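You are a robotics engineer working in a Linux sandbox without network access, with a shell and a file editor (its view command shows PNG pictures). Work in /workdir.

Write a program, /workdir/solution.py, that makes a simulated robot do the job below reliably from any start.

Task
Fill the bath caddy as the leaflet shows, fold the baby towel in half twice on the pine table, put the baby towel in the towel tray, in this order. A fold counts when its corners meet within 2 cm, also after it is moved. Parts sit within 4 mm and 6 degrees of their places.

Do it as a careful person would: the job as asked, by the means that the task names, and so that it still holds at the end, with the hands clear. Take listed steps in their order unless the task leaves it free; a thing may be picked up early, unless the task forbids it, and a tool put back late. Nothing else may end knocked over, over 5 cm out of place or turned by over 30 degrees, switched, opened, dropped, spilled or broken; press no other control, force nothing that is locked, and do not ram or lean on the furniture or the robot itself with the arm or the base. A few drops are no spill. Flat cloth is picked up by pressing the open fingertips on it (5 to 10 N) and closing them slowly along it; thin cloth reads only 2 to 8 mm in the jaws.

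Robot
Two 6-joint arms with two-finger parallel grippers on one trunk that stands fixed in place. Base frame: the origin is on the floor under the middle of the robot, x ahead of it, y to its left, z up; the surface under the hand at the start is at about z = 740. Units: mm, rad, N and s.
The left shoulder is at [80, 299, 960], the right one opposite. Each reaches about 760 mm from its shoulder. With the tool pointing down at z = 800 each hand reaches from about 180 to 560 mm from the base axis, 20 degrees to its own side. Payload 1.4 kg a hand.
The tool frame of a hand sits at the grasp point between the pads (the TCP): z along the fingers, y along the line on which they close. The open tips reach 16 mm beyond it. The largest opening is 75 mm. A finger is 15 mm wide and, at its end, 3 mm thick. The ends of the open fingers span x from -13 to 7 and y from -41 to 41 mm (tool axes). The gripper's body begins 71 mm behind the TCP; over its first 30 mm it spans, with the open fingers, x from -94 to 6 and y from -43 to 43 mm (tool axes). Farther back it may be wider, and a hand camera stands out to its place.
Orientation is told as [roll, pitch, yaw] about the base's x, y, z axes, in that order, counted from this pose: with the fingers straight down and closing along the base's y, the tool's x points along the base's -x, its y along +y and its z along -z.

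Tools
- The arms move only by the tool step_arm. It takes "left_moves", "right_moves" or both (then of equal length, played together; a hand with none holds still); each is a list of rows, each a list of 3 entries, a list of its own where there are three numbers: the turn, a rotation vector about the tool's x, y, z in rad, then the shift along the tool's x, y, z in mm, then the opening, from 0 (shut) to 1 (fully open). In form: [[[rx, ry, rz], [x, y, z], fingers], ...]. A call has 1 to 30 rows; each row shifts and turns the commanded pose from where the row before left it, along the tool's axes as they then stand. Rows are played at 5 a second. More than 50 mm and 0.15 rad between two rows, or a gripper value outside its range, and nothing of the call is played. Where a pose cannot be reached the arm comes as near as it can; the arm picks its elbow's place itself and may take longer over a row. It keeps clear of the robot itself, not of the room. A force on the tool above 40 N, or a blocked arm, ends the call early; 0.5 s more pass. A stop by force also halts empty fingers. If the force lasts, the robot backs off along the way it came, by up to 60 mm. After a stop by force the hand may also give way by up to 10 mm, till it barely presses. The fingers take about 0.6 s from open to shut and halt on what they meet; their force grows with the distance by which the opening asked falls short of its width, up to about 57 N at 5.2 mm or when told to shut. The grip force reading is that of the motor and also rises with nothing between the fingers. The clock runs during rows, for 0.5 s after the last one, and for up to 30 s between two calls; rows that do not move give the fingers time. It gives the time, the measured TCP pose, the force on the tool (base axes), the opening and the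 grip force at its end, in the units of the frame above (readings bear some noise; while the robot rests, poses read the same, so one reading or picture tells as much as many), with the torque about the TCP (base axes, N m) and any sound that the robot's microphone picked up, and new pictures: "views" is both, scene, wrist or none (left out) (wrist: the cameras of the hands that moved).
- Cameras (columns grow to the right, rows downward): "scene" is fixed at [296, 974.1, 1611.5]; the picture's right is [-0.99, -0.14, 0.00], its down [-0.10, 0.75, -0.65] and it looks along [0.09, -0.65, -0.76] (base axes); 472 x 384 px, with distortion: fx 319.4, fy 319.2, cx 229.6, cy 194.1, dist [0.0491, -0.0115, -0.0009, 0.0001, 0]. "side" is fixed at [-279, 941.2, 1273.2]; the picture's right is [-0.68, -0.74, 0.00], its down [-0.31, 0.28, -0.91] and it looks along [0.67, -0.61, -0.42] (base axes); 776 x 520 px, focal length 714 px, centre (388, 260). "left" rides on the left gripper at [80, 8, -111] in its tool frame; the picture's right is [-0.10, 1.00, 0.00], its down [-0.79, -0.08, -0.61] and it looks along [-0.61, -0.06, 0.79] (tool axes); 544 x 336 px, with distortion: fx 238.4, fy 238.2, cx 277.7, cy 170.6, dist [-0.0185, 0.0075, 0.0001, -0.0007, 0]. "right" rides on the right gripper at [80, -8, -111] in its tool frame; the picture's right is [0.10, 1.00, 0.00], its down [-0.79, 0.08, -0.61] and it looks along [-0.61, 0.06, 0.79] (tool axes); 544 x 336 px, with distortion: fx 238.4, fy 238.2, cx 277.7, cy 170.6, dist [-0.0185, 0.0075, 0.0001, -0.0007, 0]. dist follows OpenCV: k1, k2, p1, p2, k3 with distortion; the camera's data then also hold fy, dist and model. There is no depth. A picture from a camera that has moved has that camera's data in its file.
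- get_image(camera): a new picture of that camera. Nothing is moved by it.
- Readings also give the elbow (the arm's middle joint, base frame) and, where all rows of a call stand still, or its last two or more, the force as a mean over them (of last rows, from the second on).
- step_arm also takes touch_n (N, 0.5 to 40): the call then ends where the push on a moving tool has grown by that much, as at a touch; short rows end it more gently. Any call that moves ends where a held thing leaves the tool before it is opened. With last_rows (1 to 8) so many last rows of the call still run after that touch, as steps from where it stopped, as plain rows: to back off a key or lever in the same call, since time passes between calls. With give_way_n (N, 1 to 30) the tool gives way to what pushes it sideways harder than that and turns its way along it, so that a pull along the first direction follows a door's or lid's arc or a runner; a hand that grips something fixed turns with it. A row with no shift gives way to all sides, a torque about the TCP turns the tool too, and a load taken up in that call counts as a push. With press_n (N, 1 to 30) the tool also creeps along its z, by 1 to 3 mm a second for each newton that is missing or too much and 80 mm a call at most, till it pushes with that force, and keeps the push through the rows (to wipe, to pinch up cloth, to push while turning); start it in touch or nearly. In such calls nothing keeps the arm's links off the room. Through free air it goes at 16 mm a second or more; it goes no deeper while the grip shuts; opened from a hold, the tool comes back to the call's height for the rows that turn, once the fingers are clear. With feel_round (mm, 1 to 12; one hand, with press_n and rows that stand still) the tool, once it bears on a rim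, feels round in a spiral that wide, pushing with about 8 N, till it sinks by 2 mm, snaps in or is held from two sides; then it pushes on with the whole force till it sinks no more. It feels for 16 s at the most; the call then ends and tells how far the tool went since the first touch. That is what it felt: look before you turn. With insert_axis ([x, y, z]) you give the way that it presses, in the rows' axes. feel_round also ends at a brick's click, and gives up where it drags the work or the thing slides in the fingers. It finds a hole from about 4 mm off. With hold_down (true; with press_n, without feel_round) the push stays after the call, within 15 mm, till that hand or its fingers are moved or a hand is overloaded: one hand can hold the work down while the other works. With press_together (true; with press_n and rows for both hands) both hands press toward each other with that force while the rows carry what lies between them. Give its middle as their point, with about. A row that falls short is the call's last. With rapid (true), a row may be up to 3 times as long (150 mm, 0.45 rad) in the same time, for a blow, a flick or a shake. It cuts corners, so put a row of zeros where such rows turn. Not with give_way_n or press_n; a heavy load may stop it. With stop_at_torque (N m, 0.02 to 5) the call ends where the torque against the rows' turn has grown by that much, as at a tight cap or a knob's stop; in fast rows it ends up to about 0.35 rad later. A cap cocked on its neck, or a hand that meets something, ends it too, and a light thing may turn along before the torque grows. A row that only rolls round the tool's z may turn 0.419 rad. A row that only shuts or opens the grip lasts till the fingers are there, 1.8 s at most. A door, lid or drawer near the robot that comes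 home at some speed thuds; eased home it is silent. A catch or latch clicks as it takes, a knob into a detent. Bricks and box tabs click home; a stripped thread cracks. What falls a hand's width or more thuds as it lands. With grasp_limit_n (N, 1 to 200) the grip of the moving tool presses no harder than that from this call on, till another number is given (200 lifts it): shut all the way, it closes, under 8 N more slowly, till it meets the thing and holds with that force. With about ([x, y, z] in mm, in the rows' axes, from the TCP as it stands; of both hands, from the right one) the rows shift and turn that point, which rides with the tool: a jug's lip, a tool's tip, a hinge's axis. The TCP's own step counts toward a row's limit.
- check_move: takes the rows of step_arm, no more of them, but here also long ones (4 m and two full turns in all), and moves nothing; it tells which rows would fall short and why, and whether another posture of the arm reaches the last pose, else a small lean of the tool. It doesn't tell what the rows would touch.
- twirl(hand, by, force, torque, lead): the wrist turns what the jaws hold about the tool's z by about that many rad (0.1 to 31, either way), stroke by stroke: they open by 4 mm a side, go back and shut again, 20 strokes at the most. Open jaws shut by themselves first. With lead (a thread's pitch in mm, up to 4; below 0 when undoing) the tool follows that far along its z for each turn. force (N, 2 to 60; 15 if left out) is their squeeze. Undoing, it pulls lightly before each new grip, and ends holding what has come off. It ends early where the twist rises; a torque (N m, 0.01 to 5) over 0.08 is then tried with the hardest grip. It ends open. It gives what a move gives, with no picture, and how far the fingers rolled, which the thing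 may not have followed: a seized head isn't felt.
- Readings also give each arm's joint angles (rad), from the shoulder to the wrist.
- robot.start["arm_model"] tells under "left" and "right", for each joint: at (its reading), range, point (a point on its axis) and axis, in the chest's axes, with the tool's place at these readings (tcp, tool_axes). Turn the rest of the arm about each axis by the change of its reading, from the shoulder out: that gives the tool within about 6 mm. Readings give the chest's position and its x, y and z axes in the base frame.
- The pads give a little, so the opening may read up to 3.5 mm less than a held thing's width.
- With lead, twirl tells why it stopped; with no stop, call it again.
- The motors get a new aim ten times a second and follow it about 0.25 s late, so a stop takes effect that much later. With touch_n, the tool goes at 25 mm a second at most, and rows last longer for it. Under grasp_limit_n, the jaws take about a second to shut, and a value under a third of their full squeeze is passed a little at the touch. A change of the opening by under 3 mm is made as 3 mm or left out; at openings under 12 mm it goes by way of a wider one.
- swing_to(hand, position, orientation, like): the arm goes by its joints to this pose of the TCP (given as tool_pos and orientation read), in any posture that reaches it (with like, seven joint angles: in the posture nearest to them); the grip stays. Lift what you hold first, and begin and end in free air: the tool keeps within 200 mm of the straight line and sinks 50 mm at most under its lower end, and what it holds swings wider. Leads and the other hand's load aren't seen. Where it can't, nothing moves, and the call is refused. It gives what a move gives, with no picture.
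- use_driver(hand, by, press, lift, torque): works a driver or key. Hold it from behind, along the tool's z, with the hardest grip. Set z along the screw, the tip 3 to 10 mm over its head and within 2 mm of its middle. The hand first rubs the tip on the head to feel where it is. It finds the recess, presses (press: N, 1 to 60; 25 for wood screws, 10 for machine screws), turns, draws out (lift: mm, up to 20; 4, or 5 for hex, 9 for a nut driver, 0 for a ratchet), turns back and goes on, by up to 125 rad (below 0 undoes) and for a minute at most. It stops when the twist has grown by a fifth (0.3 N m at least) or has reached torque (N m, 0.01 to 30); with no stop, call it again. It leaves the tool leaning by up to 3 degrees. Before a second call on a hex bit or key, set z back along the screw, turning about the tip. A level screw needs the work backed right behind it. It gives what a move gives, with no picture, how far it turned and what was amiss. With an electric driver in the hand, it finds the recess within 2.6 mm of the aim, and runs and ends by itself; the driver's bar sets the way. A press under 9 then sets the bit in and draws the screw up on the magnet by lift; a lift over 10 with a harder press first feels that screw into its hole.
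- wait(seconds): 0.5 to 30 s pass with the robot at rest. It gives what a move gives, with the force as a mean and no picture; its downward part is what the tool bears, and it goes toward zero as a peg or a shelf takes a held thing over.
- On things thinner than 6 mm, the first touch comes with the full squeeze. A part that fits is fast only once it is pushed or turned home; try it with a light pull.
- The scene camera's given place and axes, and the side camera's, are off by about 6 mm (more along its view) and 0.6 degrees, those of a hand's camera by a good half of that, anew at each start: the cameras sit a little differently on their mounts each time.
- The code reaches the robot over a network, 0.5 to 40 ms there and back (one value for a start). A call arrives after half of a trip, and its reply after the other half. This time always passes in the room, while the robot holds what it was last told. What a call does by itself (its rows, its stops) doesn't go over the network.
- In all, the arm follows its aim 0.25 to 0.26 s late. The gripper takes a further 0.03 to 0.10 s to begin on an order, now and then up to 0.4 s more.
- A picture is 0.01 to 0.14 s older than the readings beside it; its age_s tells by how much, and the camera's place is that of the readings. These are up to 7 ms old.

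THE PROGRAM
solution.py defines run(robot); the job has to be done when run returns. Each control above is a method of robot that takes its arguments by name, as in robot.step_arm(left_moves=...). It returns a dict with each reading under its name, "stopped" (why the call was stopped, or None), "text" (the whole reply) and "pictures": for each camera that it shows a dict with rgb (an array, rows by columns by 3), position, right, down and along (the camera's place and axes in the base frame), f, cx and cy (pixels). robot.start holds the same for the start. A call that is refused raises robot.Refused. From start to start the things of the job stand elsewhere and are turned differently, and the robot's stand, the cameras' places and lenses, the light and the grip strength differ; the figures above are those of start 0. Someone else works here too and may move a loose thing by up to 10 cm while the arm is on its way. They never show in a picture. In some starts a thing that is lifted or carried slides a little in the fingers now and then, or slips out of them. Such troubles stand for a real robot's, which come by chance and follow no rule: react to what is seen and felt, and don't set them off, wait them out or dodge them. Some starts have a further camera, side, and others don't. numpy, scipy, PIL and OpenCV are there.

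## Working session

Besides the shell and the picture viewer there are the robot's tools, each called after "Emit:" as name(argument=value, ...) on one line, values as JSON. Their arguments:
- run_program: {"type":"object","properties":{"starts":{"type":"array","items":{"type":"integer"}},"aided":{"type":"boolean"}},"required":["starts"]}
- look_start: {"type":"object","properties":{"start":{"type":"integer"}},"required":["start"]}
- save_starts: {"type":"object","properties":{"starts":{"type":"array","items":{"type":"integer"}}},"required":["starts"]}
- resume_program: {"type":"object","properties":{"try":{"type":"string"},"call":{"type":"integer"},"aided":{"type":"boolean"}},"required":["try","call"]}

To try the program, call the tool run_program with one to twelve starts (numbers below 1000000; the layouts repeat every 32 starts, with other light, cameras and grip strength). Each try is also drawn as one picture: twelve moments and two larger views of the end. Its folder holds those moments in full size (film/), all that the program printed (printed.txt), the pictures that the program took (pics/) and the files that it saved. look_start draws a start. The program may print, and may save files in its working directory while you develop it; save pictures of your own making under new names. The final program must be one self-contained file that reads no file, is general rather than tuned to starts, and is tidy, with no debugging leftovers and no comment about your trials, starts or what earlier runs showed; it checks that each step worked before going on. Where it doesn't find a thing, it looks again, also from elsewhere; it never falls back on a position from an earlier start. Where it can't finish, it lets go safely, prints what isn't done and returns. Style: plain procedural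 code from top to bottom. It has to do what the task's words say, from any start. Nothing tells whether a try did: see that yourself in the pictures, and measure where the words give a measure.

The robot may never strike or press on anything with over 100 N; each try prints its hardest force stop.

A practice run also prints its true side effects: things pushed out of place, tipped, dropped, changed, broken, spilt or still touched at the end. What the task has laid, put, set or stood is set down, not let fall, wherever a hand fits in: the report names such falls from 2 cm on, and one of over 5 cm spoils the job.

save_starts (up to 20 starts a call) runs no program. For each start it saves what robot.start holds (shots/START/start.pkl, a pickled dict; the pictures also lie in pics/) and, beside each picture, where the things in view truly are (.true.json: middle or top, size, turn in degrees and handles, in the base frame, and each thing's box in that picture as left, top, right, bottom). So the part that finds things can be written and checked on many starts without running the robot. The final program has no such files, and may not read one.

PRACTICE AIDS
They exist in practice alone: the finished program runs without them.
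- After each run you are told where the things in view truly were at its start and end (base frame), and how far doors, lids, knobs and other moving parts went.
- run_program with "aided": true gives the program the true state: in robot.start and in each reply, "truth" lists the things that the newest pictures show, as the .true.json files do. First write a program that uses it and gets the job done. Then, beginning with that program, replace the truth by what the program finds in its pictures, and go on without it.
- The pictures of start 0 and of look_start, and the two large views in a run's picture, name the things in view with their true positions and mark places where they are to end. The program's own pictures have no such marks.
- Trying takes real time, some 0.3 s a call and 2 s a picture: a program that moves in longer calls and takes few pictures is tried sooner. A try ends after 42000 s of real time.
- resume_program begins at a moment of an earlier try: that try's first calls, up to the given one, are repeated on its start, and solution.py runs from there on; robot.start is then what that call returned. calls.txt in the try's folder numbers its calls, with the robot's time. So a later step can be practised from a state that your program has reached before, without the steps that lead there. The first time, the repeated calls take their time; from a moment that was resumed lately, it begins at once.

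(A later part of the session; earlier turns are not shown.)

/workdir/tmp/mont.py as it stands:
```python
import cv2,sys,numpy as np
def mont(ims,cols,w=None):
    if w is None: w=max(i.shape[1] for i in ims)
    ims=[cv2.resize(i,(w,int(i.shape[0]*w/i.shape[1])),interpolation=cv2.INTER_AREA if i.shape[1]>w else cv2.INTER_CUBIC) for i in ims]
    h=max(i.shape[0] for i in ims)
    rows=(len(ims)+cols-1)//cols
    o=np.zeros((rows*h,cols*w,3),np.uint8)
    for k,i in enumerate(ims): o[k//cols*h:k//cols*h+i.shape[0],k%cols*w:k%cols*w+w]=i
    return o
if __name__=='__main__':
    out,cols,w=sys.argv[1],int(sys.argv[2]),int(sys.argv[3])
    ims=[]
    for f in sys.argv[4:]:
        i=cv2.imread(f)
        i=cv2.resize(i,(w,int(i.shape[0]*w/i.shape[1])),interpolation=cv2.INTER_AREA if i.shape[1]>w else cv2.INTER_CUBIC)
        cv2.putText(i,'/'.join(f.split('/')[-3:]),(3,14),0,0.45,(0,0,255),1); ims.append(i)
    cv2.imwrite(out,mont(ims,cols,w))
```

View /workdir/tmp/a.png

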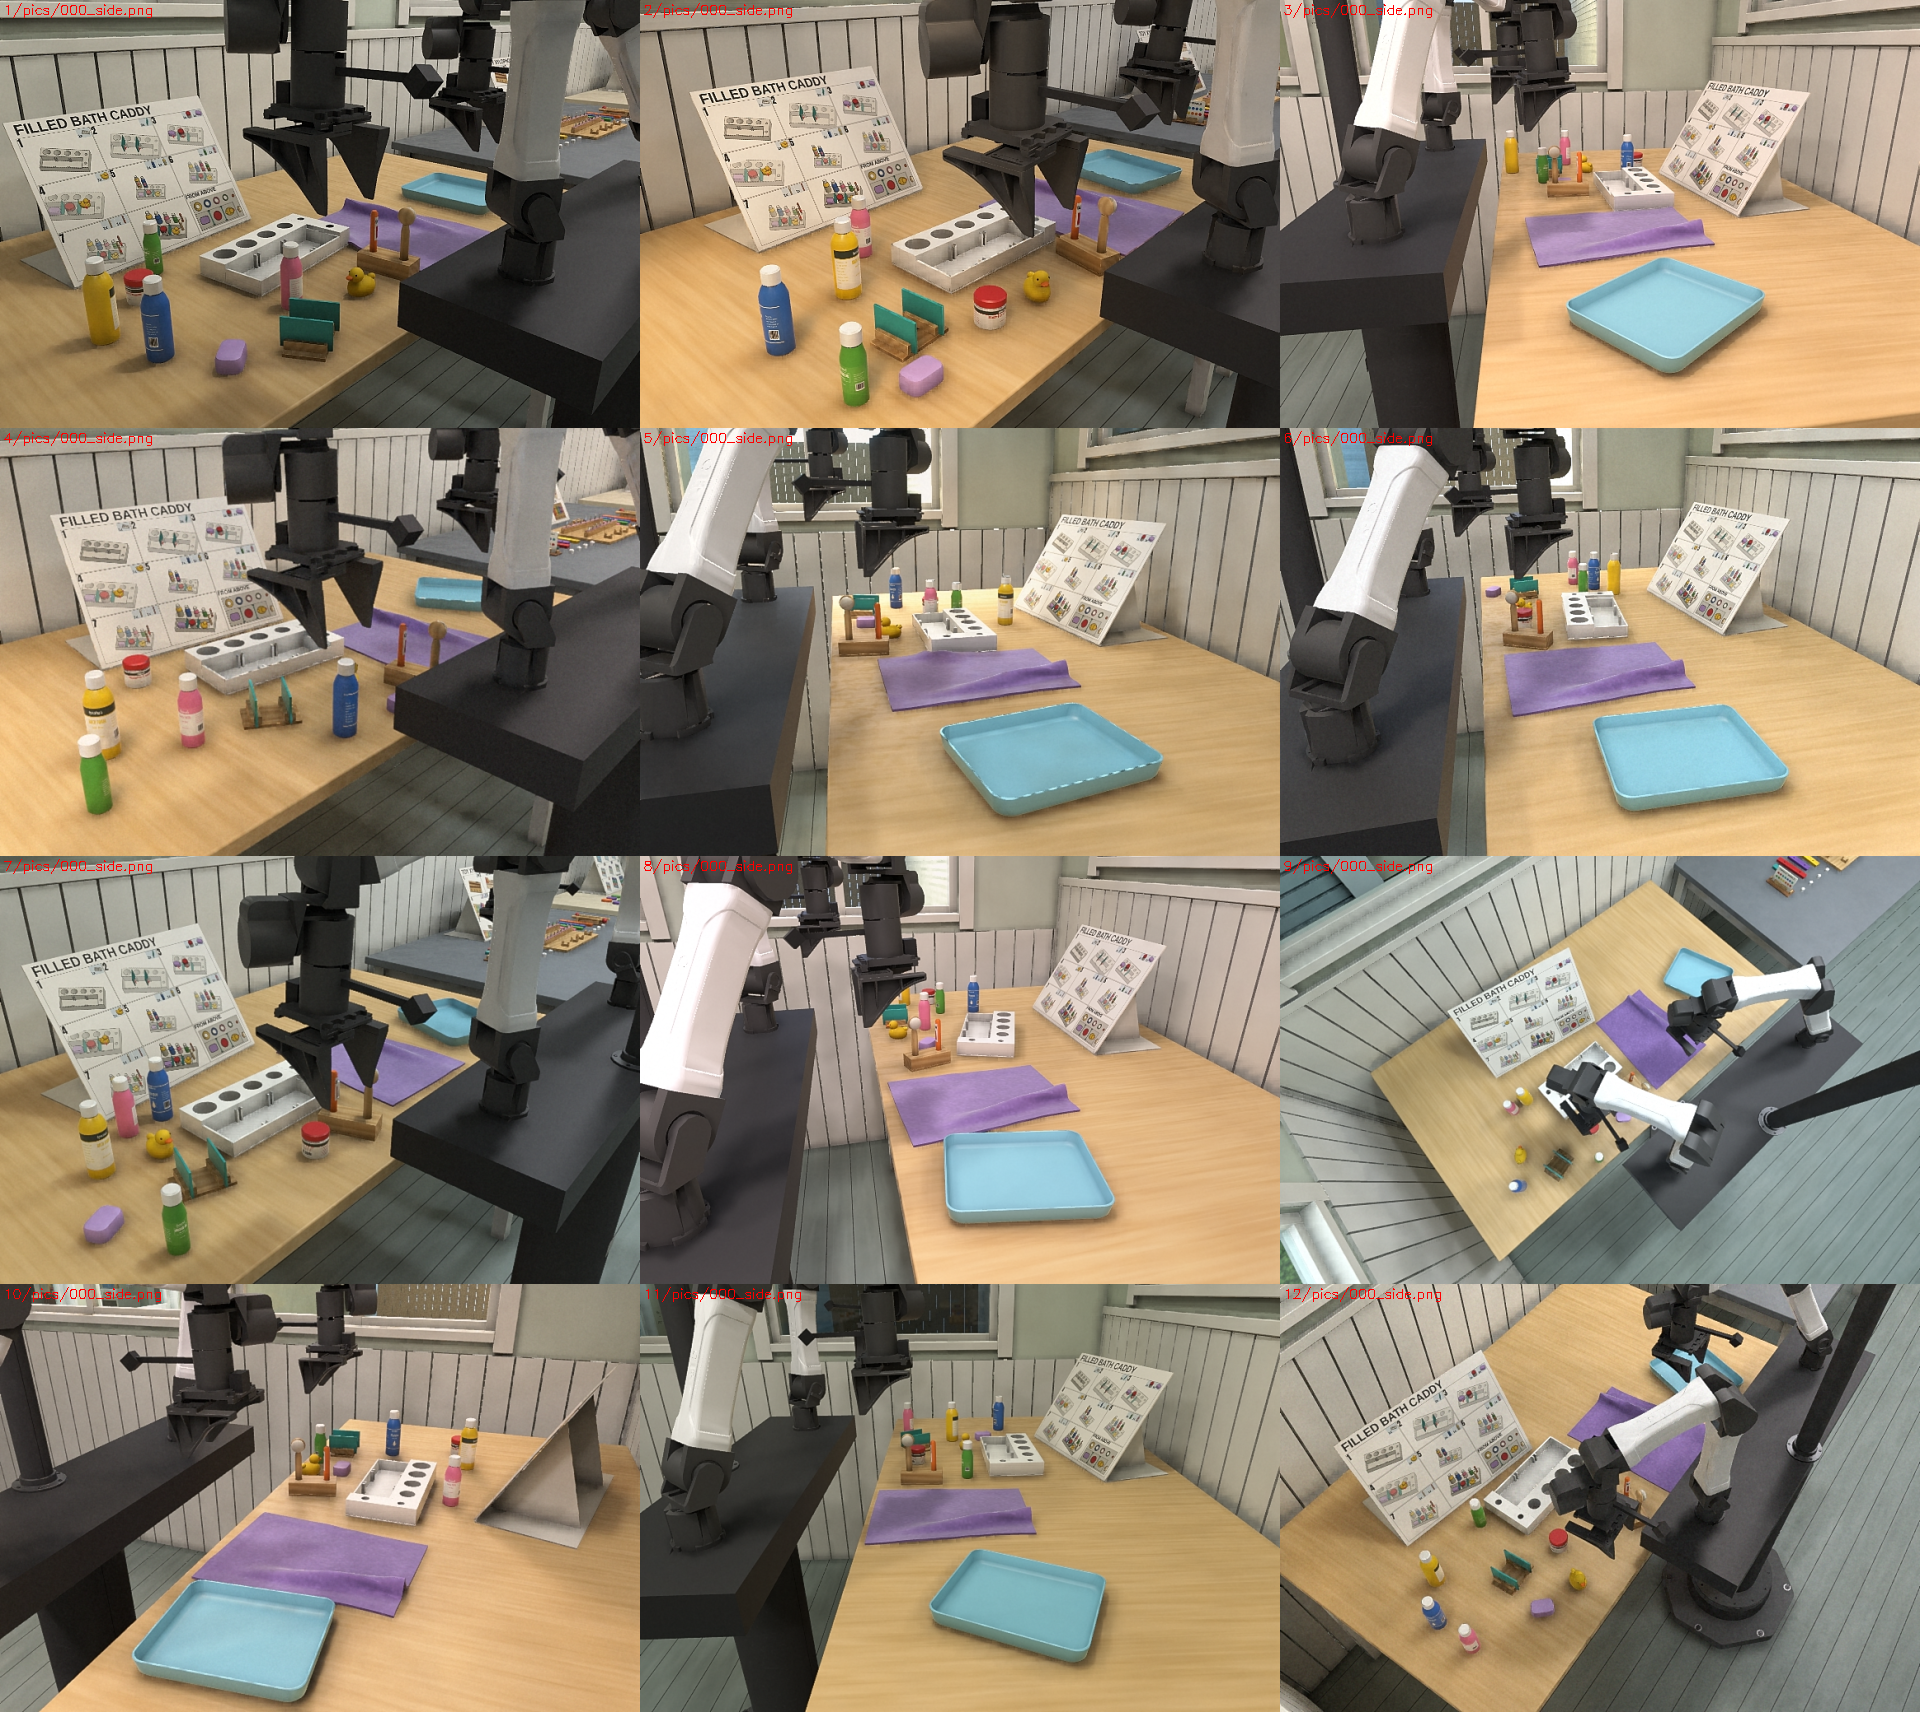

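```bash
cd /workdir; cat > tmp/truth.py <<'E'
import json,os,pickle,numpy as np
def truth(s):
    th={}
    for c in ['scene','side','left','right']:
        f=f'/workdir/shots/{s}/pics/000_{c}.true.json'
        if os.path.exists(f):
            for t in json.load(open(f))['things']:
                key=t['name']
                if key=='caddy divider':
                    th.setdefault('divs',{})[tuple(t['centre'])]=t; continue
                th.setdefault(key,t)
    return th
def start(s): return pickle.load(open(f'/workdir/shots/{s}/start.pkl','rb'))
E
python3 - <<'E'
import sys; sys.path.insert(0,'/workdir/tmp')
from truth import *
for s in range(32):
    th=truth(s)
    def g(n,y=True):
        t=th.get(n)
        if t is None: return '   None   '
        c=t.get('centre',t.get('top'))
        return '%d,%d'%(c[0],c[1])+(',%d'%t['yaw'] if y else '')
    print(s,'cad',g('bath caddy'),'| Y',g('bath foam bottle',0),'B',g('shampoo bottle',0),'P',g('body milk bottle',0),'G',g('massage oil bottle',0),'| soap',g('baby soap'),'jar',g('cream jar',0),'duck',g('little duck'),'br',g('baby hairbrush'),'th',g('bath thermometer',0),'div',[(int(k[0]),int(k[1]),int(v['yaw'])) for k,v in th['divs'].items()][:1])
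for s in range(32):
    t=truth(s)['baby towel']; print(s,[(int(a),int(b)) for a,b,c in t['own_corners']],t['top_z'],t['lies_open'])
for s in range(32,40): print(s,list(start(s)['pictures']),truth(s)['bath caddy']['centre'],start(s)['left_tool_pos'], start(s)['pictures']['left']['f'],start(s)['pictures']['scene']['position'])
E
```

```text
0 cad 535,350,-96 | Y 329,742 B 398,497 P 586,595 G 407,654 | soap 467,604,-3 jar 325,388 duck 311,294,-144 br 286,206,-85 th 348,215 div [(275, 595, -67)]
1 cad 515,324,-81 | Y 493,675 B 398,644 P 370,428 G 635,515 | soap 316,587,131 jar 560,583 duck 320,318,78 br 310,212,-81 th 371,225 div [(264, 499, -57)]
2 cad 464,318,-92 | Y 516,555 B 469,700 P 608,455 G 320,694 | soap 285,625,-90 jar 309,470 duck 300,370,152 br 275,222,-104 th 336,210 div [(361, 597, -87)]
3 cad 525,221,-88 | Y 228,512 B 561,429 P 395,593 G 314,379 | soap 361,318,-180 jar 604,506 duck 446,480,122 br 338,252,-92 th 400,252 div [(341, 504, -97)]
4 cad 539,335,-95 | Y 460,696 B 263,418 P 398,594 G 353,758 | soap 248,296,-93 jar 630,552 duck 358,310,-79 br 251,207,-80 th 311,221 div [(390, 489, -122)]
5 cad 469,328,-89 | Y 634,426 B 381,678 P 454,510 G 525,513 | soap 284,479,-9 jar 466,585 duck 333,367,167 br 235,258,-96 th 297,254 div [(292, 632, -107)]
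6 cad 474,358,83 | Y 594,589 B 546,655 P 494,732 G 499,593 | soap 233,658,-117 jar 298,346 duck 308,445,-141 br 270,245,-118 th 326,218 div [(320, 660, -79)]
7 cad 459,408,-90 | Y 514,700 B 585,541 P 582,612 G 290,719 | soap 393,764,-64 jar 303,440 duck 489,610,-173 br 277,333,-70 th 334,358 div [(387, 637, -109)]
8 cad 609,425,-110 | Y 429,813 B 636,680 P 454,548 G 529,692 | soap 436,396,-131 jar 512,810 duck 370,494,167 br 387,281,-73 th 446,302 div [(377, 646, -93)]
9 cad 472,343,91 | Y 541,531 B 327,718 P 541,587 G 227,472 | soap 277,318,53 jar 317,424 duck 402,662,-44 br 291,219,-95 th 353,217 div [(291, 609, -74)]
10 cad 509,408,-90 | Y 640,632 B 447,669 P 631,406 G 287,553 | soap 361,499,-90 jar 613,723 duck 292,465,53 br 305,357,-74 th 363,377 div [(318, 673, -83)]
11 cad 606,350,-90 | Y 449,554 B 614,670 P 303,633 G 478,221 | soap 550,559,12 jar 345,342 duck 487,451,87 br 330,195,-91 th 392,197 div [(321, 496, -61)]
12 cad 484,403,88 | Y 523,753 B 447,830 P 346,830 G 540,575 | soap 271,674,-137 jar 339,517 duck 244,572,155 br 219,346,-121 th 274,317 div [(381, 669, -87)]
13 cad 523,329,-89 | Y 334,729 B 331,396 P 492,525 G 508,679 | soap 250,404,-63 jar 346,315 duck 618,634,151 br 309,217,-78 th 369,233 div [(405, 575, -114)]
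14 cad 459,358,-90 | Y 450,593 B 599,280 P 704,597 G 530,577 | soap 262,690,-71 jar 367,543 duck 263,345,-36 br 252,247,-108 th 312,230 div [(353, 660, -70)]
15 cad 432,366,100 | Y 578,606 B 360,625 P 386,683 G 491,627 | soap 467,737,118 jar 238,376 duck 207,449,-124 br 233,216,-66 th 289,243 div [(278, 672, -91)]
16 cad 459,358,-90 | Y 621,452 B 592,746 P 487,626 G 596,293 | soap 403,670,-67 jar 277,382 duck 257,289,-164 br 251,212,-97 th 313,208 div [(256, 553, -95)]
17 cad 519,284,97 | Y 575,479 B 468,512 P 409,594 G 341,575 | soap 256,406,-69 jar 243,310 duck 371,298,44 br 268,189,-85 th 330,197 div [(335, 464, -91)]
18 cad 492,425,-98 | Y 597,729 B 433,609 P 359,558 G 365,407 | soap 217,711,177 jar 215,570 duck 253,446,-166 br 203,316,-70 th 260,340 div [(317, 724, -87)]
19 cad 559,358,-90 | Y 680,443 B 680,542 P 313,601 G 398,331 | soap 534,633,151 jar 347,451 duck 551,539,176 br 345,252,-110 th 405,233 div [(434, 567, -96)]
20 cad 529,210,-75 | Y 444,414 B 536,462 P 675,499 G 287,279 | soap 563,586,81 jar 352,350 duck 377,270,-147 br 293,188,-93 th 355,188 div [(338, 492, -91)]
21 cad 409,308,-90 | Y 290,719 B 548,436 P 240,444 G 522,636 | soap 392,517,110 jar 256,334 duck 585,277,37 br 206,245,-111 th 265,226 div [(236, 581, -99)]
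22 cad 507,388,91 | Y 266,440 B 411,593 P 392,801 G 511,730 | soap 515,666,168 jar 385,432 duck 294,357,-178 br 317,267,-99 th 379,259 div [(294, 664, -83)]
23 cad 455,316,-90 | Y 570,516 B 450,691 P 580,331 G 331,490 | soap 528,684,104 jar 269,473 duck 331,347,6 br 253,220,-89 th 315,224 div [(337, 619, -100)]
24 cad 471,389,-75 | Y 212,707 B 280,722 P 518,638 G 429,638 | soap 237,528,1 jar 257,401 duck 304,320,-89 br 225,230,-74 th 284,249 div [(334, 641, -102)]
25 cad 460,357,-90 | Y 581,558 B 576,716 P 488,585 G 309,473 | soap 601,391,79 jar 418,559 duck 319,399,127 br 263,208,-88 th 325,213 div [(315, 609, -94)]
26 cad 461,380,-92 | Y 580,413 B 230,625 P 423,564 G 243,767 | soap 311,541,-128 jar 554,668 duck 269,459,-1 br 259,353,-119 th 315,326 div [(378, 685, -90)]
27 cad 460,344,-90 | Y 459,564 B 330,473 P 584,474 G 397,740 | soap 542,602,7 jar 331,376 duck 249,345,-153 br 267,235,-95 th 329,232 div [(270, 591, -69)]
28 cad 468,341,-98 | Y 236,372 B 548,657 P 384,655 G 594,375 | soap 409,570,123 jar 588,537 duck 300,386,72 br 273,200,-78 th 333,216 div [(283, 513, -59)]
29 cad 452,295,-88 | Y 469,475 B 616,458 P 638,267 G 412,504 | soap 230,456,-89 jar 366,639 duck 299,296,78 br 256,195,-81 th 317,208 div [(303, 502, -82)]
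30 cad 547,278,-90 | Y 741,368 B 651,606 P 556,579 G 302,624 | soap 547,459,23 jar 404,360 duck 443,488,-135 br 312,244,-127 th 363,209 div [(319, 497, -71)]
31 cad 509,408,-90 | Y 723,521 B 512,754 P 631,451 G 339,673 | soap 578,628,126 jar 303,498 duck 382,453,-96 br 327,341,-98 th 389,334 div [(443, 653, -120)]
0 [(263, 175), (266, -84), (602, -59), (602, 167)] 770.0 0.95
1 [(269, 186), (280, -73), (615, -36), (604, 191)] 770.0 0.96
2 [(263, 159), (266, -101), (602, -75), (602, 152)] 770.0 0.94
3 [(257, 74), (277, -184), (610, -137), (596, 87)] 771.0 0.96
4 [(225, 191), (216, -66), (552, -55), (561, 172)] 770.0 0.95
5 [(289, 198), (292, -60), (628, -32), (623, 194)] 770.0 0.95
6 [(241, 178), (243, -81), (579, -56), (579, 169)] 771.0 0.97
7 [(292, 234), (281, -25), (618, -18), (630, 208)] 770.0 0.95
8 [(313, 207), (332, -51), (665, -5), (651, 220)] 770.0 0.96
9 [(271, 164), (274, -95), (610, -70), (610, 156)] 770.0 0.95
10 [(278, 233), (266, -26), (602, -21), (616, 205)] 770.0 0.96
11 [(259, 138), (260, -122), (596, -98), (597, 128)] 770.0 0.94
12 [(191, 228), (193, -31), (529, -6), (529, 219)] 771.0 0.97
13 [(259, 183), (255, -76), (591, -59), (597, 167)] 770.0 0.95
14 [(239, 170), (240, -89), (576, -66), (578, 160)] 770.0 0.96
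15 [(191, 178), (193, -81), (529, -56), (529, 169)] 771.0 0.97
16 [(207, 161), (227, -98), (560, -51), (546, 175)] 770.0 0.96
17 [(241, 128), (243, -131), (579, -106), (579, 119)] 771.0 0.97
18 [(211, 279), (220, 19), (555, 53), (550, 279)] 770.0 0.95
19 [(410, 192), (403, -67), (740, -54), (748, 172)] 770.0 0.95
20 [(309, 48), (305, -212), (641, -196), (647, 30)] 770.0 0.96
21 [(237, 126), (253, -133), (587, -92), (576, 134)] 770.0 0.96
22 [(274, 225), (277, -34), (613, -9), (613, 217)] 770.0 0.95
23 [(274, 176), (288, -83), (622, -42), (612, 183)] 771.0 0.96
24 [(251, 187), (252, -72), (588, -49), (590, 177)] 770.0 0.95
25 [(223, 182), (222, -77), (558, -57), (562, 170)] 770.0 0.96
26 [(246, 236), (260, -23), (594, 17), (584, 243)] 770.0 0.95
27 [(222, 193), (232, -66), (567, -32), (561, 195)] 770.0 0.97
28 [(303, 117), (310, -142), (645, -112), (642, 115)] 770.0 0.97
29 [(263, 128), (253, -131), (589, -122), (600, 104)] 770.0 0.96
30 [(298, 116), (328, -142), (659, -82), (636, 143)] 770.0 0.96
31 [(301, 240), (313, -19), (647, 18), (640, 244)] 770.0 0.95
32 ['scene', 'right', 'left', 'side'] [535.0, 350.0, 760.0] [162.5, 533.9, 963.0] 238.4 [ 247.5 1005.4 1568.4]
33 ['scene', 'right', 'left', 'side'] [515.0, 324.0, 760.0] [170.2, 525.2, 961.9] 238.4 [ 231.1  952.9 1539.8]
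34 ['scene', 'right', 'left', 'side'] [464.0, 318.0, 760.0] [171.4, 528.9, 965.5] 238.4 [ 820.8 -552.3 1500.3]
35 ['scene', 'right', 'left', 'side'] [525.0, 221.0, 760.0] [236.8, 601.7, 965.8] 238.4 [ 755.6 -694.  1553. ]
36 ['scene', 'right', 'left', 'side'] [539.0, 335.0, 760.0] [254.5, 306.4, 1011.2] 238.4 [ 126.5  958.8 1600. ]
37 ['scene', 'right', 'left', 'side'] [469.0, 328.0, 760.0] [189.6, 629.6, 968.6] 238.4 [ 541.8  971.9 1523.4]
38 ['scene', 'right', 'left', 'side'] [474.0, 358.0, 760.0] [305.0, 473.6, 966.8] 238.4 [ 133.  -556.5 2039.5]
39 ['scene', 'right', 'left', 'side'] [459.0, 408.0, 760.0] [158.8, 547.3, 996.3] 238.4 [-168.8  912.7 1476.9]
```

Emit:
look_start(start=9)

```text
t: 0.0
left_tool_pos: [276.6, 422.7, 1005.0]
left_orientation: [0.024, -0.002, -0.009]
left_force: [-0.6, -0.7, 0.4]
left_ft_torque: [0.02, -0.01, -0.03]
left_gripper_width: 75.0
left_finger_force: 0.1
left_joint angles: [-0.426, 0.052, 0.0, 1.672, 1.405, 1.592, -0.435]
left_elbow: [91.1, 314.1, 1224.0]
right_tool_pos: [269.4, 41.3, 968.4]
right_orientation: [0.003, -0.017, 0.023]
right_force: [-1.0, -0.4, 0.2]
right_ft_torque: [0.01, 0.0, 0.03]
right_gripper_width: 75.0
right_finger_force: 0.0
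right_joint angles: [0.939, 0.618, 0.0, 1.058, 1.454, 1.583, 0.915]
right_elbow: [162.0, -160.0, 1175.0]
chest position: [0.1, 0.1, 960.1]
chest axes: [[1.0, 0.0, 0.0], [0.0, 1.0, 0.0], [0.0, 0.0, 1.0]]
pictures: runs/003_start9/pics/000_scene.png, runs/003_start9/pics/000_right.png, runs/003_start9/pics/000_left.png, runs/003_start9/pics/000_side.png
```

```bash
cd /workdir; ls -R runs | head -30; python3 tmp/mont.py tmp/a.png 2 900 runs/003_start9/pics/000_scene.png runs/003_start9/pics/000_left.png shots/9/pics/000_left.png shots/28/pics/000_left.png
```

```text
runs:
003_start9

runs/003_start9:
pics

runs/003_start9/pics:
000_left.json
000_left.png
000_right.json
000_right.png
000_scene.json
000_scene.png
000_side.json
000_side.png
```

View /workdir/tmp/a.png

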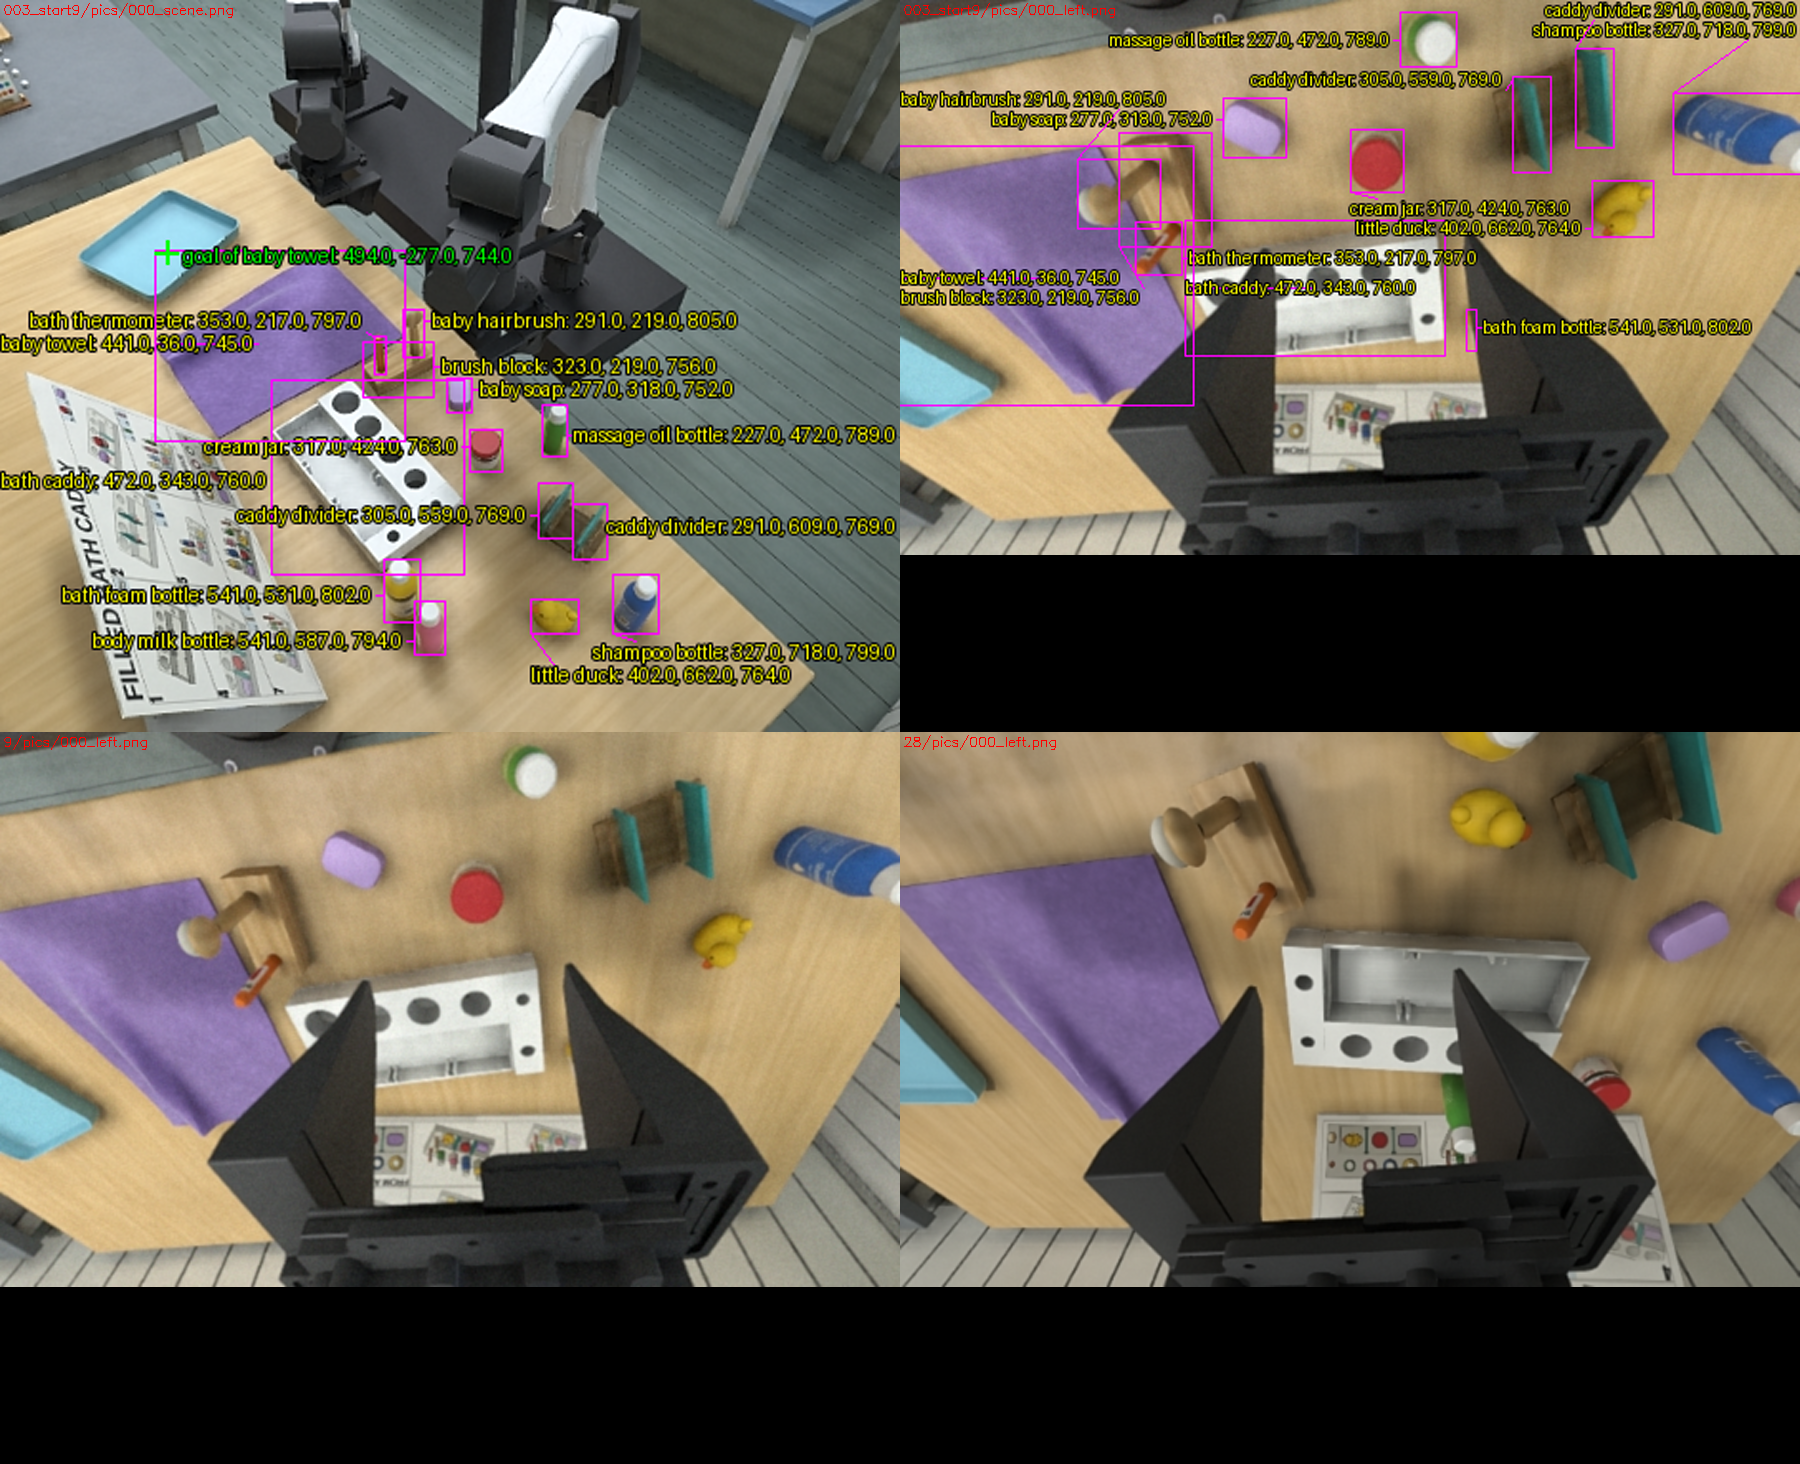

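```bash
cd /workdir; cat > solution.py <<'E'
import numpy as np, pickle, os, time
from scipy.spatial.transform import Rotation as Rot
R0=np.diag([-1.,1,-1])
def pose(r,h): return np.array(r[h+'_tool_pos'],float), Rot.from_euler('xyz',r[h+'_orientation']).as_matrix()@R0
def ori(yaw,pitch=0,roll=0): return Rot.from_euler('xyz',[roll,-pitch,yaw]).as_matrix()@R0
def rows(p,R,p2,R2,g,step=40):
    rv=Rot.from_matrix(R.T@R2).as_rotvec()
    n=int(max(1,np.ceil(np.linalg.norm(p2-p)/step),np.ceil(np.linalg.norm(rv)/0.13)))
    out=[]
    for k in range(n):
        Rk=R@Rot.from_rotvec(rv*k/n).as_matrix()
        out.append([list(rv/n),list(Rk.T@(p2-p)/n),g])
    return out
LOG=[]
def run(robot):
    print(os.getcwd(), os.listdir('.'), [a for a in dir(robot) if not a.startswith('_')])
    r=robot.start
    print(r.get('truth'))
    p,R=pose(r,'left')
    def go(p2,R2,g=1,views='wrist'):
        nonlocal p,R
        p2=np.array(p2,float)
        t=time.time()
        rr=rows(p,R,p2,R2,g)
        print(robot.check_move(left_moves=rr))
        r=robot.step_arm(left_moves=rr+[[[0,0,0],[0,0,0],g]],views=views)
        p,R=p2,R2
        pm,Rm=pose(r,'left')
        print('cmd',p2,'err',(pm-p2).round(1),np.degrees(Rot.from_matrix(Rm@R2.T).as_rotvec()).round(2),r['stopped'],r['left_force'],r['t'],time.time()-t)
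        LOG.append((p2,R2,r))
        return r
    r=go([400,350,980],ori(0));print(r['text']);print(r.keys())
    go([500,350,950],ori(0))
    go([520,350,900],ori(0))
    go([540,350,860],ori(0))
    go([540,280,860],ori(0))
    go([540,420,860],ori(0))
    go([560,350,860],ori(0,-0.3),0)
    go([560,350,950],ori(0,0.3),1)
    go([650,350,980],ori(0,0.7),1)
    go([700,300,950],ori(0,0.7),1)
    go([700,420,950],ori(0,0.7),1)
    pickle.dump(LOG,open('log.pkl','wb'))
E
```

```text
(no output)
```

Emit:
run_program(starts=[0], aided=true)

```text
start 0: the program ran to its end; ended at 15 s after 22 calls; force stops 0; side effects: none; picture: runs/004_start0/film.png
truly, at the start (base frame, mm): bath caddy middle [535.0, 350.0, 760.0], turned -96.0 degrees; bath foam bottle middle [329.0, 742.0, 802.0], turned -82.0 degrees; shampoo bottle middle [398.0, 497.0, 799.0], turned 45.0 degrees; body milk bottle middle [586.0, 595.0, 794.0], turned -105.0 degrees; massage oil bottle middle [407.0, 654.0, 789.0], turned -15.0 degrees; caddy divider middle [275.0, 595.0, 769.0], turned -67.0 degrees; caddy divider middle [296.0, 547.0, 769.0], turned -67.0 degrees; baby soap middle [467.0, 604.0, 752.0], turned -3.0 degrees; cream jar middle [325.0, 388.0, 763.0], turned 55.0 degrees; little duck middle [311.0, 294.0, 764.0], turned -144.0 degrees; baby hairbrush middle [286.0, 206.0, 805.0], turned -85.0 degrees; bath thermometer middle [348.0, 215.0, 797.0], turned -85.0 degrees; baby towel middle [433.0, 47.0, 745.0], its own corners [[263.0, 175.0, 743.0], [266.0, -84.0, 743.0], [602.0, -59.0, 743.0], [602.0, 167.0, 743.0]], 95% lying open; pine table top [595.0, 200.0, 740.0], turned -90.0 degrees; towel tray top [487.0, -239.0, 744.0], turned -77.0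 degrees; brush block middle [317.0, 212.0, 756.0], turned -85.0 degrees
truly, at the end (base frame, mm): bath caddy middle [535.0, 350.0, 760.0], turned -96.0 degrees; bath foam bottle middle [329.0, 742.0, 802.0], turned -82.0 degrees; shampoo bottle middle [398.0, 497.0, 799.0], turned 45.0 degrees; body milk bottle middle [586.0, 595.0, 794.0], turned -105.0 degrees; massage oil bottle middle [407.0, 654.0, 789.0], turned -15.0 degrees; caddy divider middle [275.0, 595.0, 769.0], turned -67.0 degrees; caddy divider middle [296.0, 547.0, 769.0], turned -67.0 degrees; baby soap middle [467.0, 604.0, 752.0], turned -3.0 degrees; cream jar middle [325.0, 388.0, 763.0], turned 55.0 degrees; little duck middle [311.0, 294.0, 764.0], turned -144.0 degrees; baby hairbrush middle [286.0, 206.0, 805.0], turned -85.0 degrees; bath thermometer middle [348.0, 215.0, 797.0], turned -85.0 degrees; baby towel middle [433.0, 47.0, 745.0], its own corners [[263.0, 175.0, 743.0], [266.0, -84.0, 743.0], [602.0, -59.0, 743.0], [602.0, 167.0, 743.0]], 95% lying open; towel tray top [487.0, -239.0, 744.0], turned -77.0 degrees; caddy leaflet middle [756.0, 479.0, 873.0], turned -93.0 degrees; brush block middle [317.0, 212.0, 756.0], turned -85.0 degrees
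0.0, 760.0], 'size': [266.0, 142.0, 40.0], 'yaw': -96.0, 'tilt': 0, 'foot_top_z': [740.0, 780.0]}, {'name': 'bath foam bottle', 'centre': [329.0, 742.0, 802.0], 'size': [40.0, 40.0, 125.0], 'yaw': -82.0, 'tilt': 0, 'foot_top_z': [740.0, 865.0]}, {'name': 'shampoo bottle', 'centre': [398.0, 497.0, 799.0], 'size': [37.0, 37.0, 118.0], 'yaw': 45.0, 'tilt': 0, 'foot_top_z': [740.0, 858.0]}, {'name': 'body milk bottle', 'centre': [586.0, 595.0, 794.0], 'size': [34.0, 34.0, 108.0], 'yaw': -105.0, 'tilt': 0, 'foot_top_z': [740.0, 848.0]}, {'name': 'massage oil bottle', 'centre': [407.0, 654.0, 789.0], 'size': [30.0, 30.0, 98.0], 'yaw': -15.0, 'tilt': 0, 'foot_top_z': [740.0, 838.0]}, {'name': 'caddy divider', 'centre': [275.0, 595.0, 769.0], 'size': [4.0, 74.0, 46.0], 'yaw': -67.0, 'tilt': 0, 'foot_top_z': [746.0, 792.0]}, {'name': 'caddy divider', 'centre': [296.0, 547.0, 769.0], 'size': [4.0, 74.0, 46.0], 'yaw': -67.0, 'tilt': 0, 'foot_top_z': [746.0, 792.0]}, {'name': 'baby soap', 'centre': [467.0, 604.0, 752.0], 'size': [52.0, 36.0, 24.0], 'yaw': -3.0, 'tilt': 0, 'foot_top_z': [740.0, 764.0]}, {'name': 'cream jar', 'centre': [325.0, 388.0, 763.0], 'size': [46.0, 46.0, 47.0], 'yaw': 55.0, 'tilt': 0, 'foot_top_z': [740.0, 787.0]}, {'name': 'little duck', 'centre': [311.0, 294.0, 764.0], 'size': [51.0, 38.0, 49.0], 'yaw': -144.0, 'tilt': 0, 'foot_top_z': [740.0, 789.0]}, {'name': 'baby hairbrush', 'centre': [286.0, 206.0, 805.0], 'size': [20.0, 28.0, 120.0], 'yaw': -85.0, 'tilt': 0, 'foot_top_z': [745.0, 865.0]}, {'name': 'bath thermometer', 'centre': [348.0, 215.0, 797.0], 'size': [13.0, 13.0, 104.0], 'yaw': -85.0, 'tilt': 0, 'foot_top_z': [745.0, 849.0]}, {'name': 'baby towel', 'centre': [433.0, 47.0, 745.0], 'corners': [[602.0, 167.0, 743.0], [263.0, 175.0, 743.0], [266.0,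 -84.0, 743.0], [602.0, -59.0, 743.0]], 'top_z': 770.0, 'own_corners': [[263.0, 175.0, 743.0], [266.0, -84.0, 743.0], [602.0, -59.0, 743.0], [602.0, 167.0, 743.0]], 'lies_open': 0.95}, {'name': 'towel tray', 'top': [487.0, -239.0, 744.0], 'size': [176.0, 216.0], 'yaw': -77.0}, {'name': 'caddy leaflet', 'centre': [756.0, 479.0, 873.0], 'size': [420.0, 193.0, 265.0], 'yaw': -93.0, 'tilt': 0, 'foot_top_z': [740.0, 1005.0]}, {'name': 'brush block', 'centre': [317.0, 212.0, 756.0], 'size': [44.0, 104.0, 32.0], 'yaw': -85.0, 'tilt': 0, 'foot_top_z': [740.0, 772.0]}], 'pictures': {}}
cmd [700. 420. 950.] err [-80.   65.   51.5] [  0.67 -17.01   1.51] None [-11.3, -4.8, -4.3] 14.7 1.510270357131958
```

```bash
cd /workdir; ls runs/004_start0 runs/004_start0/pics | head -50; cut -c1-420 runs/004_start0/printed.txt; head -5 runs/004_start0/calls.txt | cut -c1-300
```

```text
runs/004_start0:
calls.txt
film
film.png
log.pkl
pics
printed.txt
solution.py

runs/004_start0/pics:
000_left.json
000_left.png
000_right.json
000_right.png
000_scene.json
000_scene.png
000_side.json
000_side.png
002_left.json
002_left.png
004_left.json
004_left.png
006_left.json
006_left.png
008_left.json
008_left.png
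010_left.json
010_left.png
013_left.json
013_left.png
015_left.json
015_left.png
017_left.json
017_left.png
019_left.json
019_left.png
022_left.json
022_left.png
024_left.json
024_left.png
/workdir/runs/004_start0 ['.link', 'solution.py', 'printed.txt', 'pics'] ['Refused', 'start']
[{'name': 'bath caddy', 'centre': [535.0, 350.0, 760.0], 'size': [266.0, 142.0, 40.0], 'yaw': -96.0, 'tilt': 0, 'foot_top_z': [740.0, 780.0]}, {'name': 'bath foam bottle', 'centre': [329.0, 742.0, 802.0], 'size': [40.0, 40.0, 125.0], 'yaw': -82.0, 'tilt': 0, 'foot_top_z': [740.0, 865.0]}, {'name': 'shampoo bottle', 'centre': [398.0, 497.0, 799.0], 'size': [37.0, 37.0, 118.0], 'yaw': 45.0, 'tilt': 0, 'foot_top_z': [74
{'stopped': None, 'text': 'every row is in reach', 'every row is in reach': '', 'truth': [{'name': 'bath caddy', 'centre': [535.0, 350.0, 760.0], 'size': [266.0, 142.0, 40.0], 'yaw': -96.0, 'tilt': 0, 'foot_top_z': [740.0, 780.0]}, {'name': 'bath foam bottle', 'centre': [329.0, 742.0, 802.0], 'size': [40.0, 40.0, 125.0], 'yaw': -82.0, 'tilt': 0, 'foot_top_z': [740.0, 865.0]}, {'name': 'shampoo bottle', 'centre': [398
cmd [400. 350. 980.] err [-0.8  0.2  0.6] [ 1.21 -1.08  0.53] None [-9.9, -2.2, -4.7] 1.5 1.6002635955810547
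t: 1.5
left_tool_pos: [399.2, 350.2, 980.6]
left_orientation: [0.021, -0.019, 0.009]
left_force: [-9.9, -2.2, -4.7]
left_ft_torque: [0.1, -0.06, 0.09]
left_gripper_width: 75.0
left_finger_force: 0.1
left_joint angles: [-0.122, 0.431, 0.0, 1.293, 1.396, 1.59, -0.113]
left_elbow: [188.9, 316.0, 1200.1]
right_tool_pos: [272.3, 1.9, 966.9]
right_orientation: [0.009, -0.016, 0.023]
right_force: [0.8, 0.3, 0.6]
right_ft_torque: [0.0, 0.02, -0.04]
right_gripper_width: 75.0
right_finger_force: 0.1
right_joint angles: [0.871, 0.475, 0.0, 1.283, 1.365, 1.576, 0.848]
right_elbow: [150.9, -192.0, 1195.0]
left joints allow a turn about the tool's z of: [1.92, -2.269]
chest position: [-0.0, 0.1, 960.1]
chest axes: [[1.0, 0.0, 0.0], [0.0, 1.0, 0.0], [0.0, 0.0, 1.0]]
dict_keys(['stopped', 'text', 't', 'left_tool_pos', 'left_orientation', 'left_force', 'left_ft_torque', 'left_gripper_width', 'left_finger_force', 'left_joint angles', 'left_elbow', 'right_tool_pos', 'right_orientation', 'right_force', 'right_ft_torque', 'right_gripper_width', 'right_finger_force', 'right_joint angles', 'right_elbow', "left joints allow a turn about the tool's z of", 'chest position', 'chest axes', '
{'stopped': None, 'text': 'left hand would fall short: row 3 (row 3: joint 4 at its end (1 is at the shoulder); short by 37.0 mm and 0.0 rad; no clear posture reaches the last pose from here; it does with the tool turned by [0.192, -0.192, 0.0] rad about the base axes)', 'left hand would fall short': 'row 3 (row 3: joint 4 at its end (1 is at the shoulder); short by 37.0 mm and 0.0 rad; no clear posture reaches the l
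cmd [500. 350. 950.] err [-31.9   6.3  10.7] [ 1.2  -1.2   0.13] None [-13.8, -1.0, -5.9] 2.7 1.2651402950286865
{'stopped': None, 'text': 'every row is in reach', 'every row is in reach': '', 'truth': [{'name': 'bath caddy', 'centre': [535.0, 350.0, 760.0], 'size': [266.0, 142.0, 40.0], 'yaw': -96.0, 'tilt': 0, 'foot_top_z': [740.0, 780.0]}, {'name': 'bath foam bottle', 'centre': [329.0, 742.0, 802.0], 'size': [40.0, 40.0, 125.0], 'yaw': -82.0, 'tilt': 0, 'foot_top_z': [740.0, 865.0]}, {'name': 'shampoo bottle', 'centre': [398
cmd [520. 350. 900.] err [-34.3   6.   19.2] [ 1.09 -0.4  -0.23] None [-2.5, 1.6, 1.9] 3.8 1.2319786548614502
{'stopped': None, 'text': 'every row is in reach', 'every row is in reach': '', 'truth': [{'name': 'bath caddy', 'centre': [535.0, 350.0, 760.0], 'size': [266.0, 142.0, 40.0], 'yaw': -96.0, 'tilt': 0, 'foot_top_z': [740.0, 780.0]}, {'name': 'bath foam bottle', 'centre': [329.0, 742.0, 802.0], 'size': [40.0, 40.0, 125.0], 'yaw': -82.0, 'tilt': 0, 'foot_top_z': [740.0, 865.0]}, {'name': 'shampoo bottle', 'centre': [398
cmd [540. 350. 860.] err [-41.    5.7  12. ] [ 0.92  1.37 -0.41] None [-12.8, -0.2, -1.8] 4.9 1.2640905380249023
{'stopped': None, 'text': 'every row is in reach', 'every row is in reach': '', 'truth': [{'name': 'bath caddy', 'centre': [535.0, 350.0, 760.0], 'size': [266.0, 142.0, 40.0], 'yaw': -96.0, 'tilt': 0, 'foot_top_z': [740.0, 780.0]}, {'name': 'bath foam bottle', 'centre': [329.0, 742.0, 802.0], 'size': [40.0, 40.0, 125.0], 'yaw': -82.0, 'tilt': 0, 'foot_top_z': [740.0, 865.0]}, {'name': 'shampoo bottle', 'centre': [398
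cmd [540. 280. 860.] err [-35.6  -0.2  11.4] [ 0.81  0.62 -1.55] None [-1.1, 0.1, 0.0] 6.0 1.239558219909668
{'stopped': None, 'text': 'every row is in reach', 'every row is in reach': '', 'truth': [{'name': 'bath caddy', 'centre': [535.0, 350.0, 760.0], 'size': [266.0, 142.0, 40.0], 'yaw': -96.0, 'tilt': 0, 'foot_top_z': [740.0, 780.0]}, {'name': 'bath foam bottle', 'centre': [329.0, 742.0, 802.0], 'size': [40.0, 40.0, 125.0], 'yaw': -82.0, 'tilt': 0, 'foot_top_z': [740.0, 865.0]}, {'name': 'shampoo bottle', 'centre': [398
cmd [540. 420. 860.] err [-30.3   0.5  14.6] [ 1.21 -1.25  0.93] None [-16.2, -3.3, -2.2] 7.5 1.59584379196167
{'stopped': None, 'text': 'left hand would fall short: row 1, 2, 3 (row 1: joint 4 at its end (1 is at the shoulder); short by 17.0 mm and 0.07 rad; no clear posture reaches the last pose from here; it does with the tool turned by [0.349, -0.367, -0.105] rad about the base axes)', 'left hand would fall short': 'row 1, 2, 3 (row 1: joint 4 at its end (1 is at the shoulder); short by 17.0 mm and 0.07 rad; no clear post
cmd [560. 350. 860.] err [-48.6  66.3  15.5] [  1.07 -17.07   0.13] None [-15.4, -3.5, -2.8] 8.8 1.3620572090148926
{'stopped': None, 'text': 'every row is in reach', 'every row is in reach': '', 'truth': [{'name': 'bath caddy', 'centre': [535.0, 350.0, 760.0], 'size': [266.0, 142.0, 40.0], 'yaw': -96.0, 'tilt': 0, 'foot_top_z': [740.0, 780.0]}, {'name': 'bath foam bottle', 'centre': [329.0, 742.0, 802.0], 'size': [40.0, 40.0, 125.0], 'yaw': -82.0, 'tilt': 0, 'foot_top_z': [740.0, 865.0]}, {'name': 'shampoo bottle', 'centre': [398
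cmd [560. 350. 950.] err [-75.7  59.3  -3.5] [  0.1  -13.75   0.8 ] None [7.8, 0.8, 3.4] 10.5 1.6565682888031006
{'stopped': None, 'text': 'every row is in reach', 'every row is in reach': '', 'truth': [{'name': 'bath caddy', 'centre': [535.0, 350.0, 760.0], 'size': [266.0, 142.0, 40.0], 'yaw': -96.0, 'tilt': 0, 'foot_top_z': [740.0, 780.0]}, {'name': 'bath foam bottle', 'centre': [329.0, 742.0, 802.0], 'size': [40.0, 40.0, 125.0], 'yaw': -82.0, 'tilt': 0, 'foot_top_z': [740.0, 865.0]}, {'name': 'shampoo bottle', 'centre': [398
cmd [650. 350. 980.] err [-84.5  64.8  18. ] [  0.73 -13.81   0.68] None [7.7, 2.0, 2.3] 12.2 1.6303012371063232
{'stopped': None, 'text': 'every row is in reach', 'every row is in reach': '', 'truth': [{'name': 'bath caddy', 'centre': [535.0, 350.0, 760.0], 'size': [266.0, 142.0, 40.0], 'yaw': -96.0, 'tilt': 0, 'foot_top_z': [740.0, 780.0]}, {'name': 'bath foam bottle', 'centre': [329.0, 742.0, 802.0], 'size': [40.0, 40.0, 125.0], 'yaw': -82.0, 'tilt': 0, 'foot_top_z': [740.0, 865.0]}, {'name': 'shampoo bottle', 'centre': [398
cmd [700. 300. 950.] err [-86.7  56.2  39.3] [ -0.46 -14.55  -1.78] None [-10.2, -0.6, -3.9] 13.3 1.3450751304626465
{'stopped': None, 'text': 'every row is in reach', 'every row is in reach': '', 'truth': [{'name': 'bath caddy', 'centre': [535.0, 350.0, 760.0], 'size': [266.0, 142.0, 40.0], 'yaw': -96.0, 'tilt': 0, 'foot_top_z': [740.0, 780.0]}, {'name': 'bath foam bottle', 'centre': [329.0, 742.0, 802.0], 'size': [40.0, 40.0, 125.0], 'yaw': -82.0, 'tilt': 0, 'foot_top_z': [740.0, 865.0]}, {'name': 'shampoo bottle', 'centre': [398
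cmd [700. 420. 950.] err [-80.   65.   51.5] [  0.67 -17.01   1.51] None [-11.3, -4.8, -4.3] 14.7 1.510270357131958
1 0.0 s check_move
2 1.5 s step_arm
3 1.6 s check_move
4 2.7 s step_arm
5 2.7 s check_move
```

```bash
cd /workdir; python3 tmp/mont.py tmp/a.png 2 900 $(for i in 002 008 010 013 019 022; do echo runs/004_start0/pics/${i}_left.png; done)
```

```text
(no output)
```

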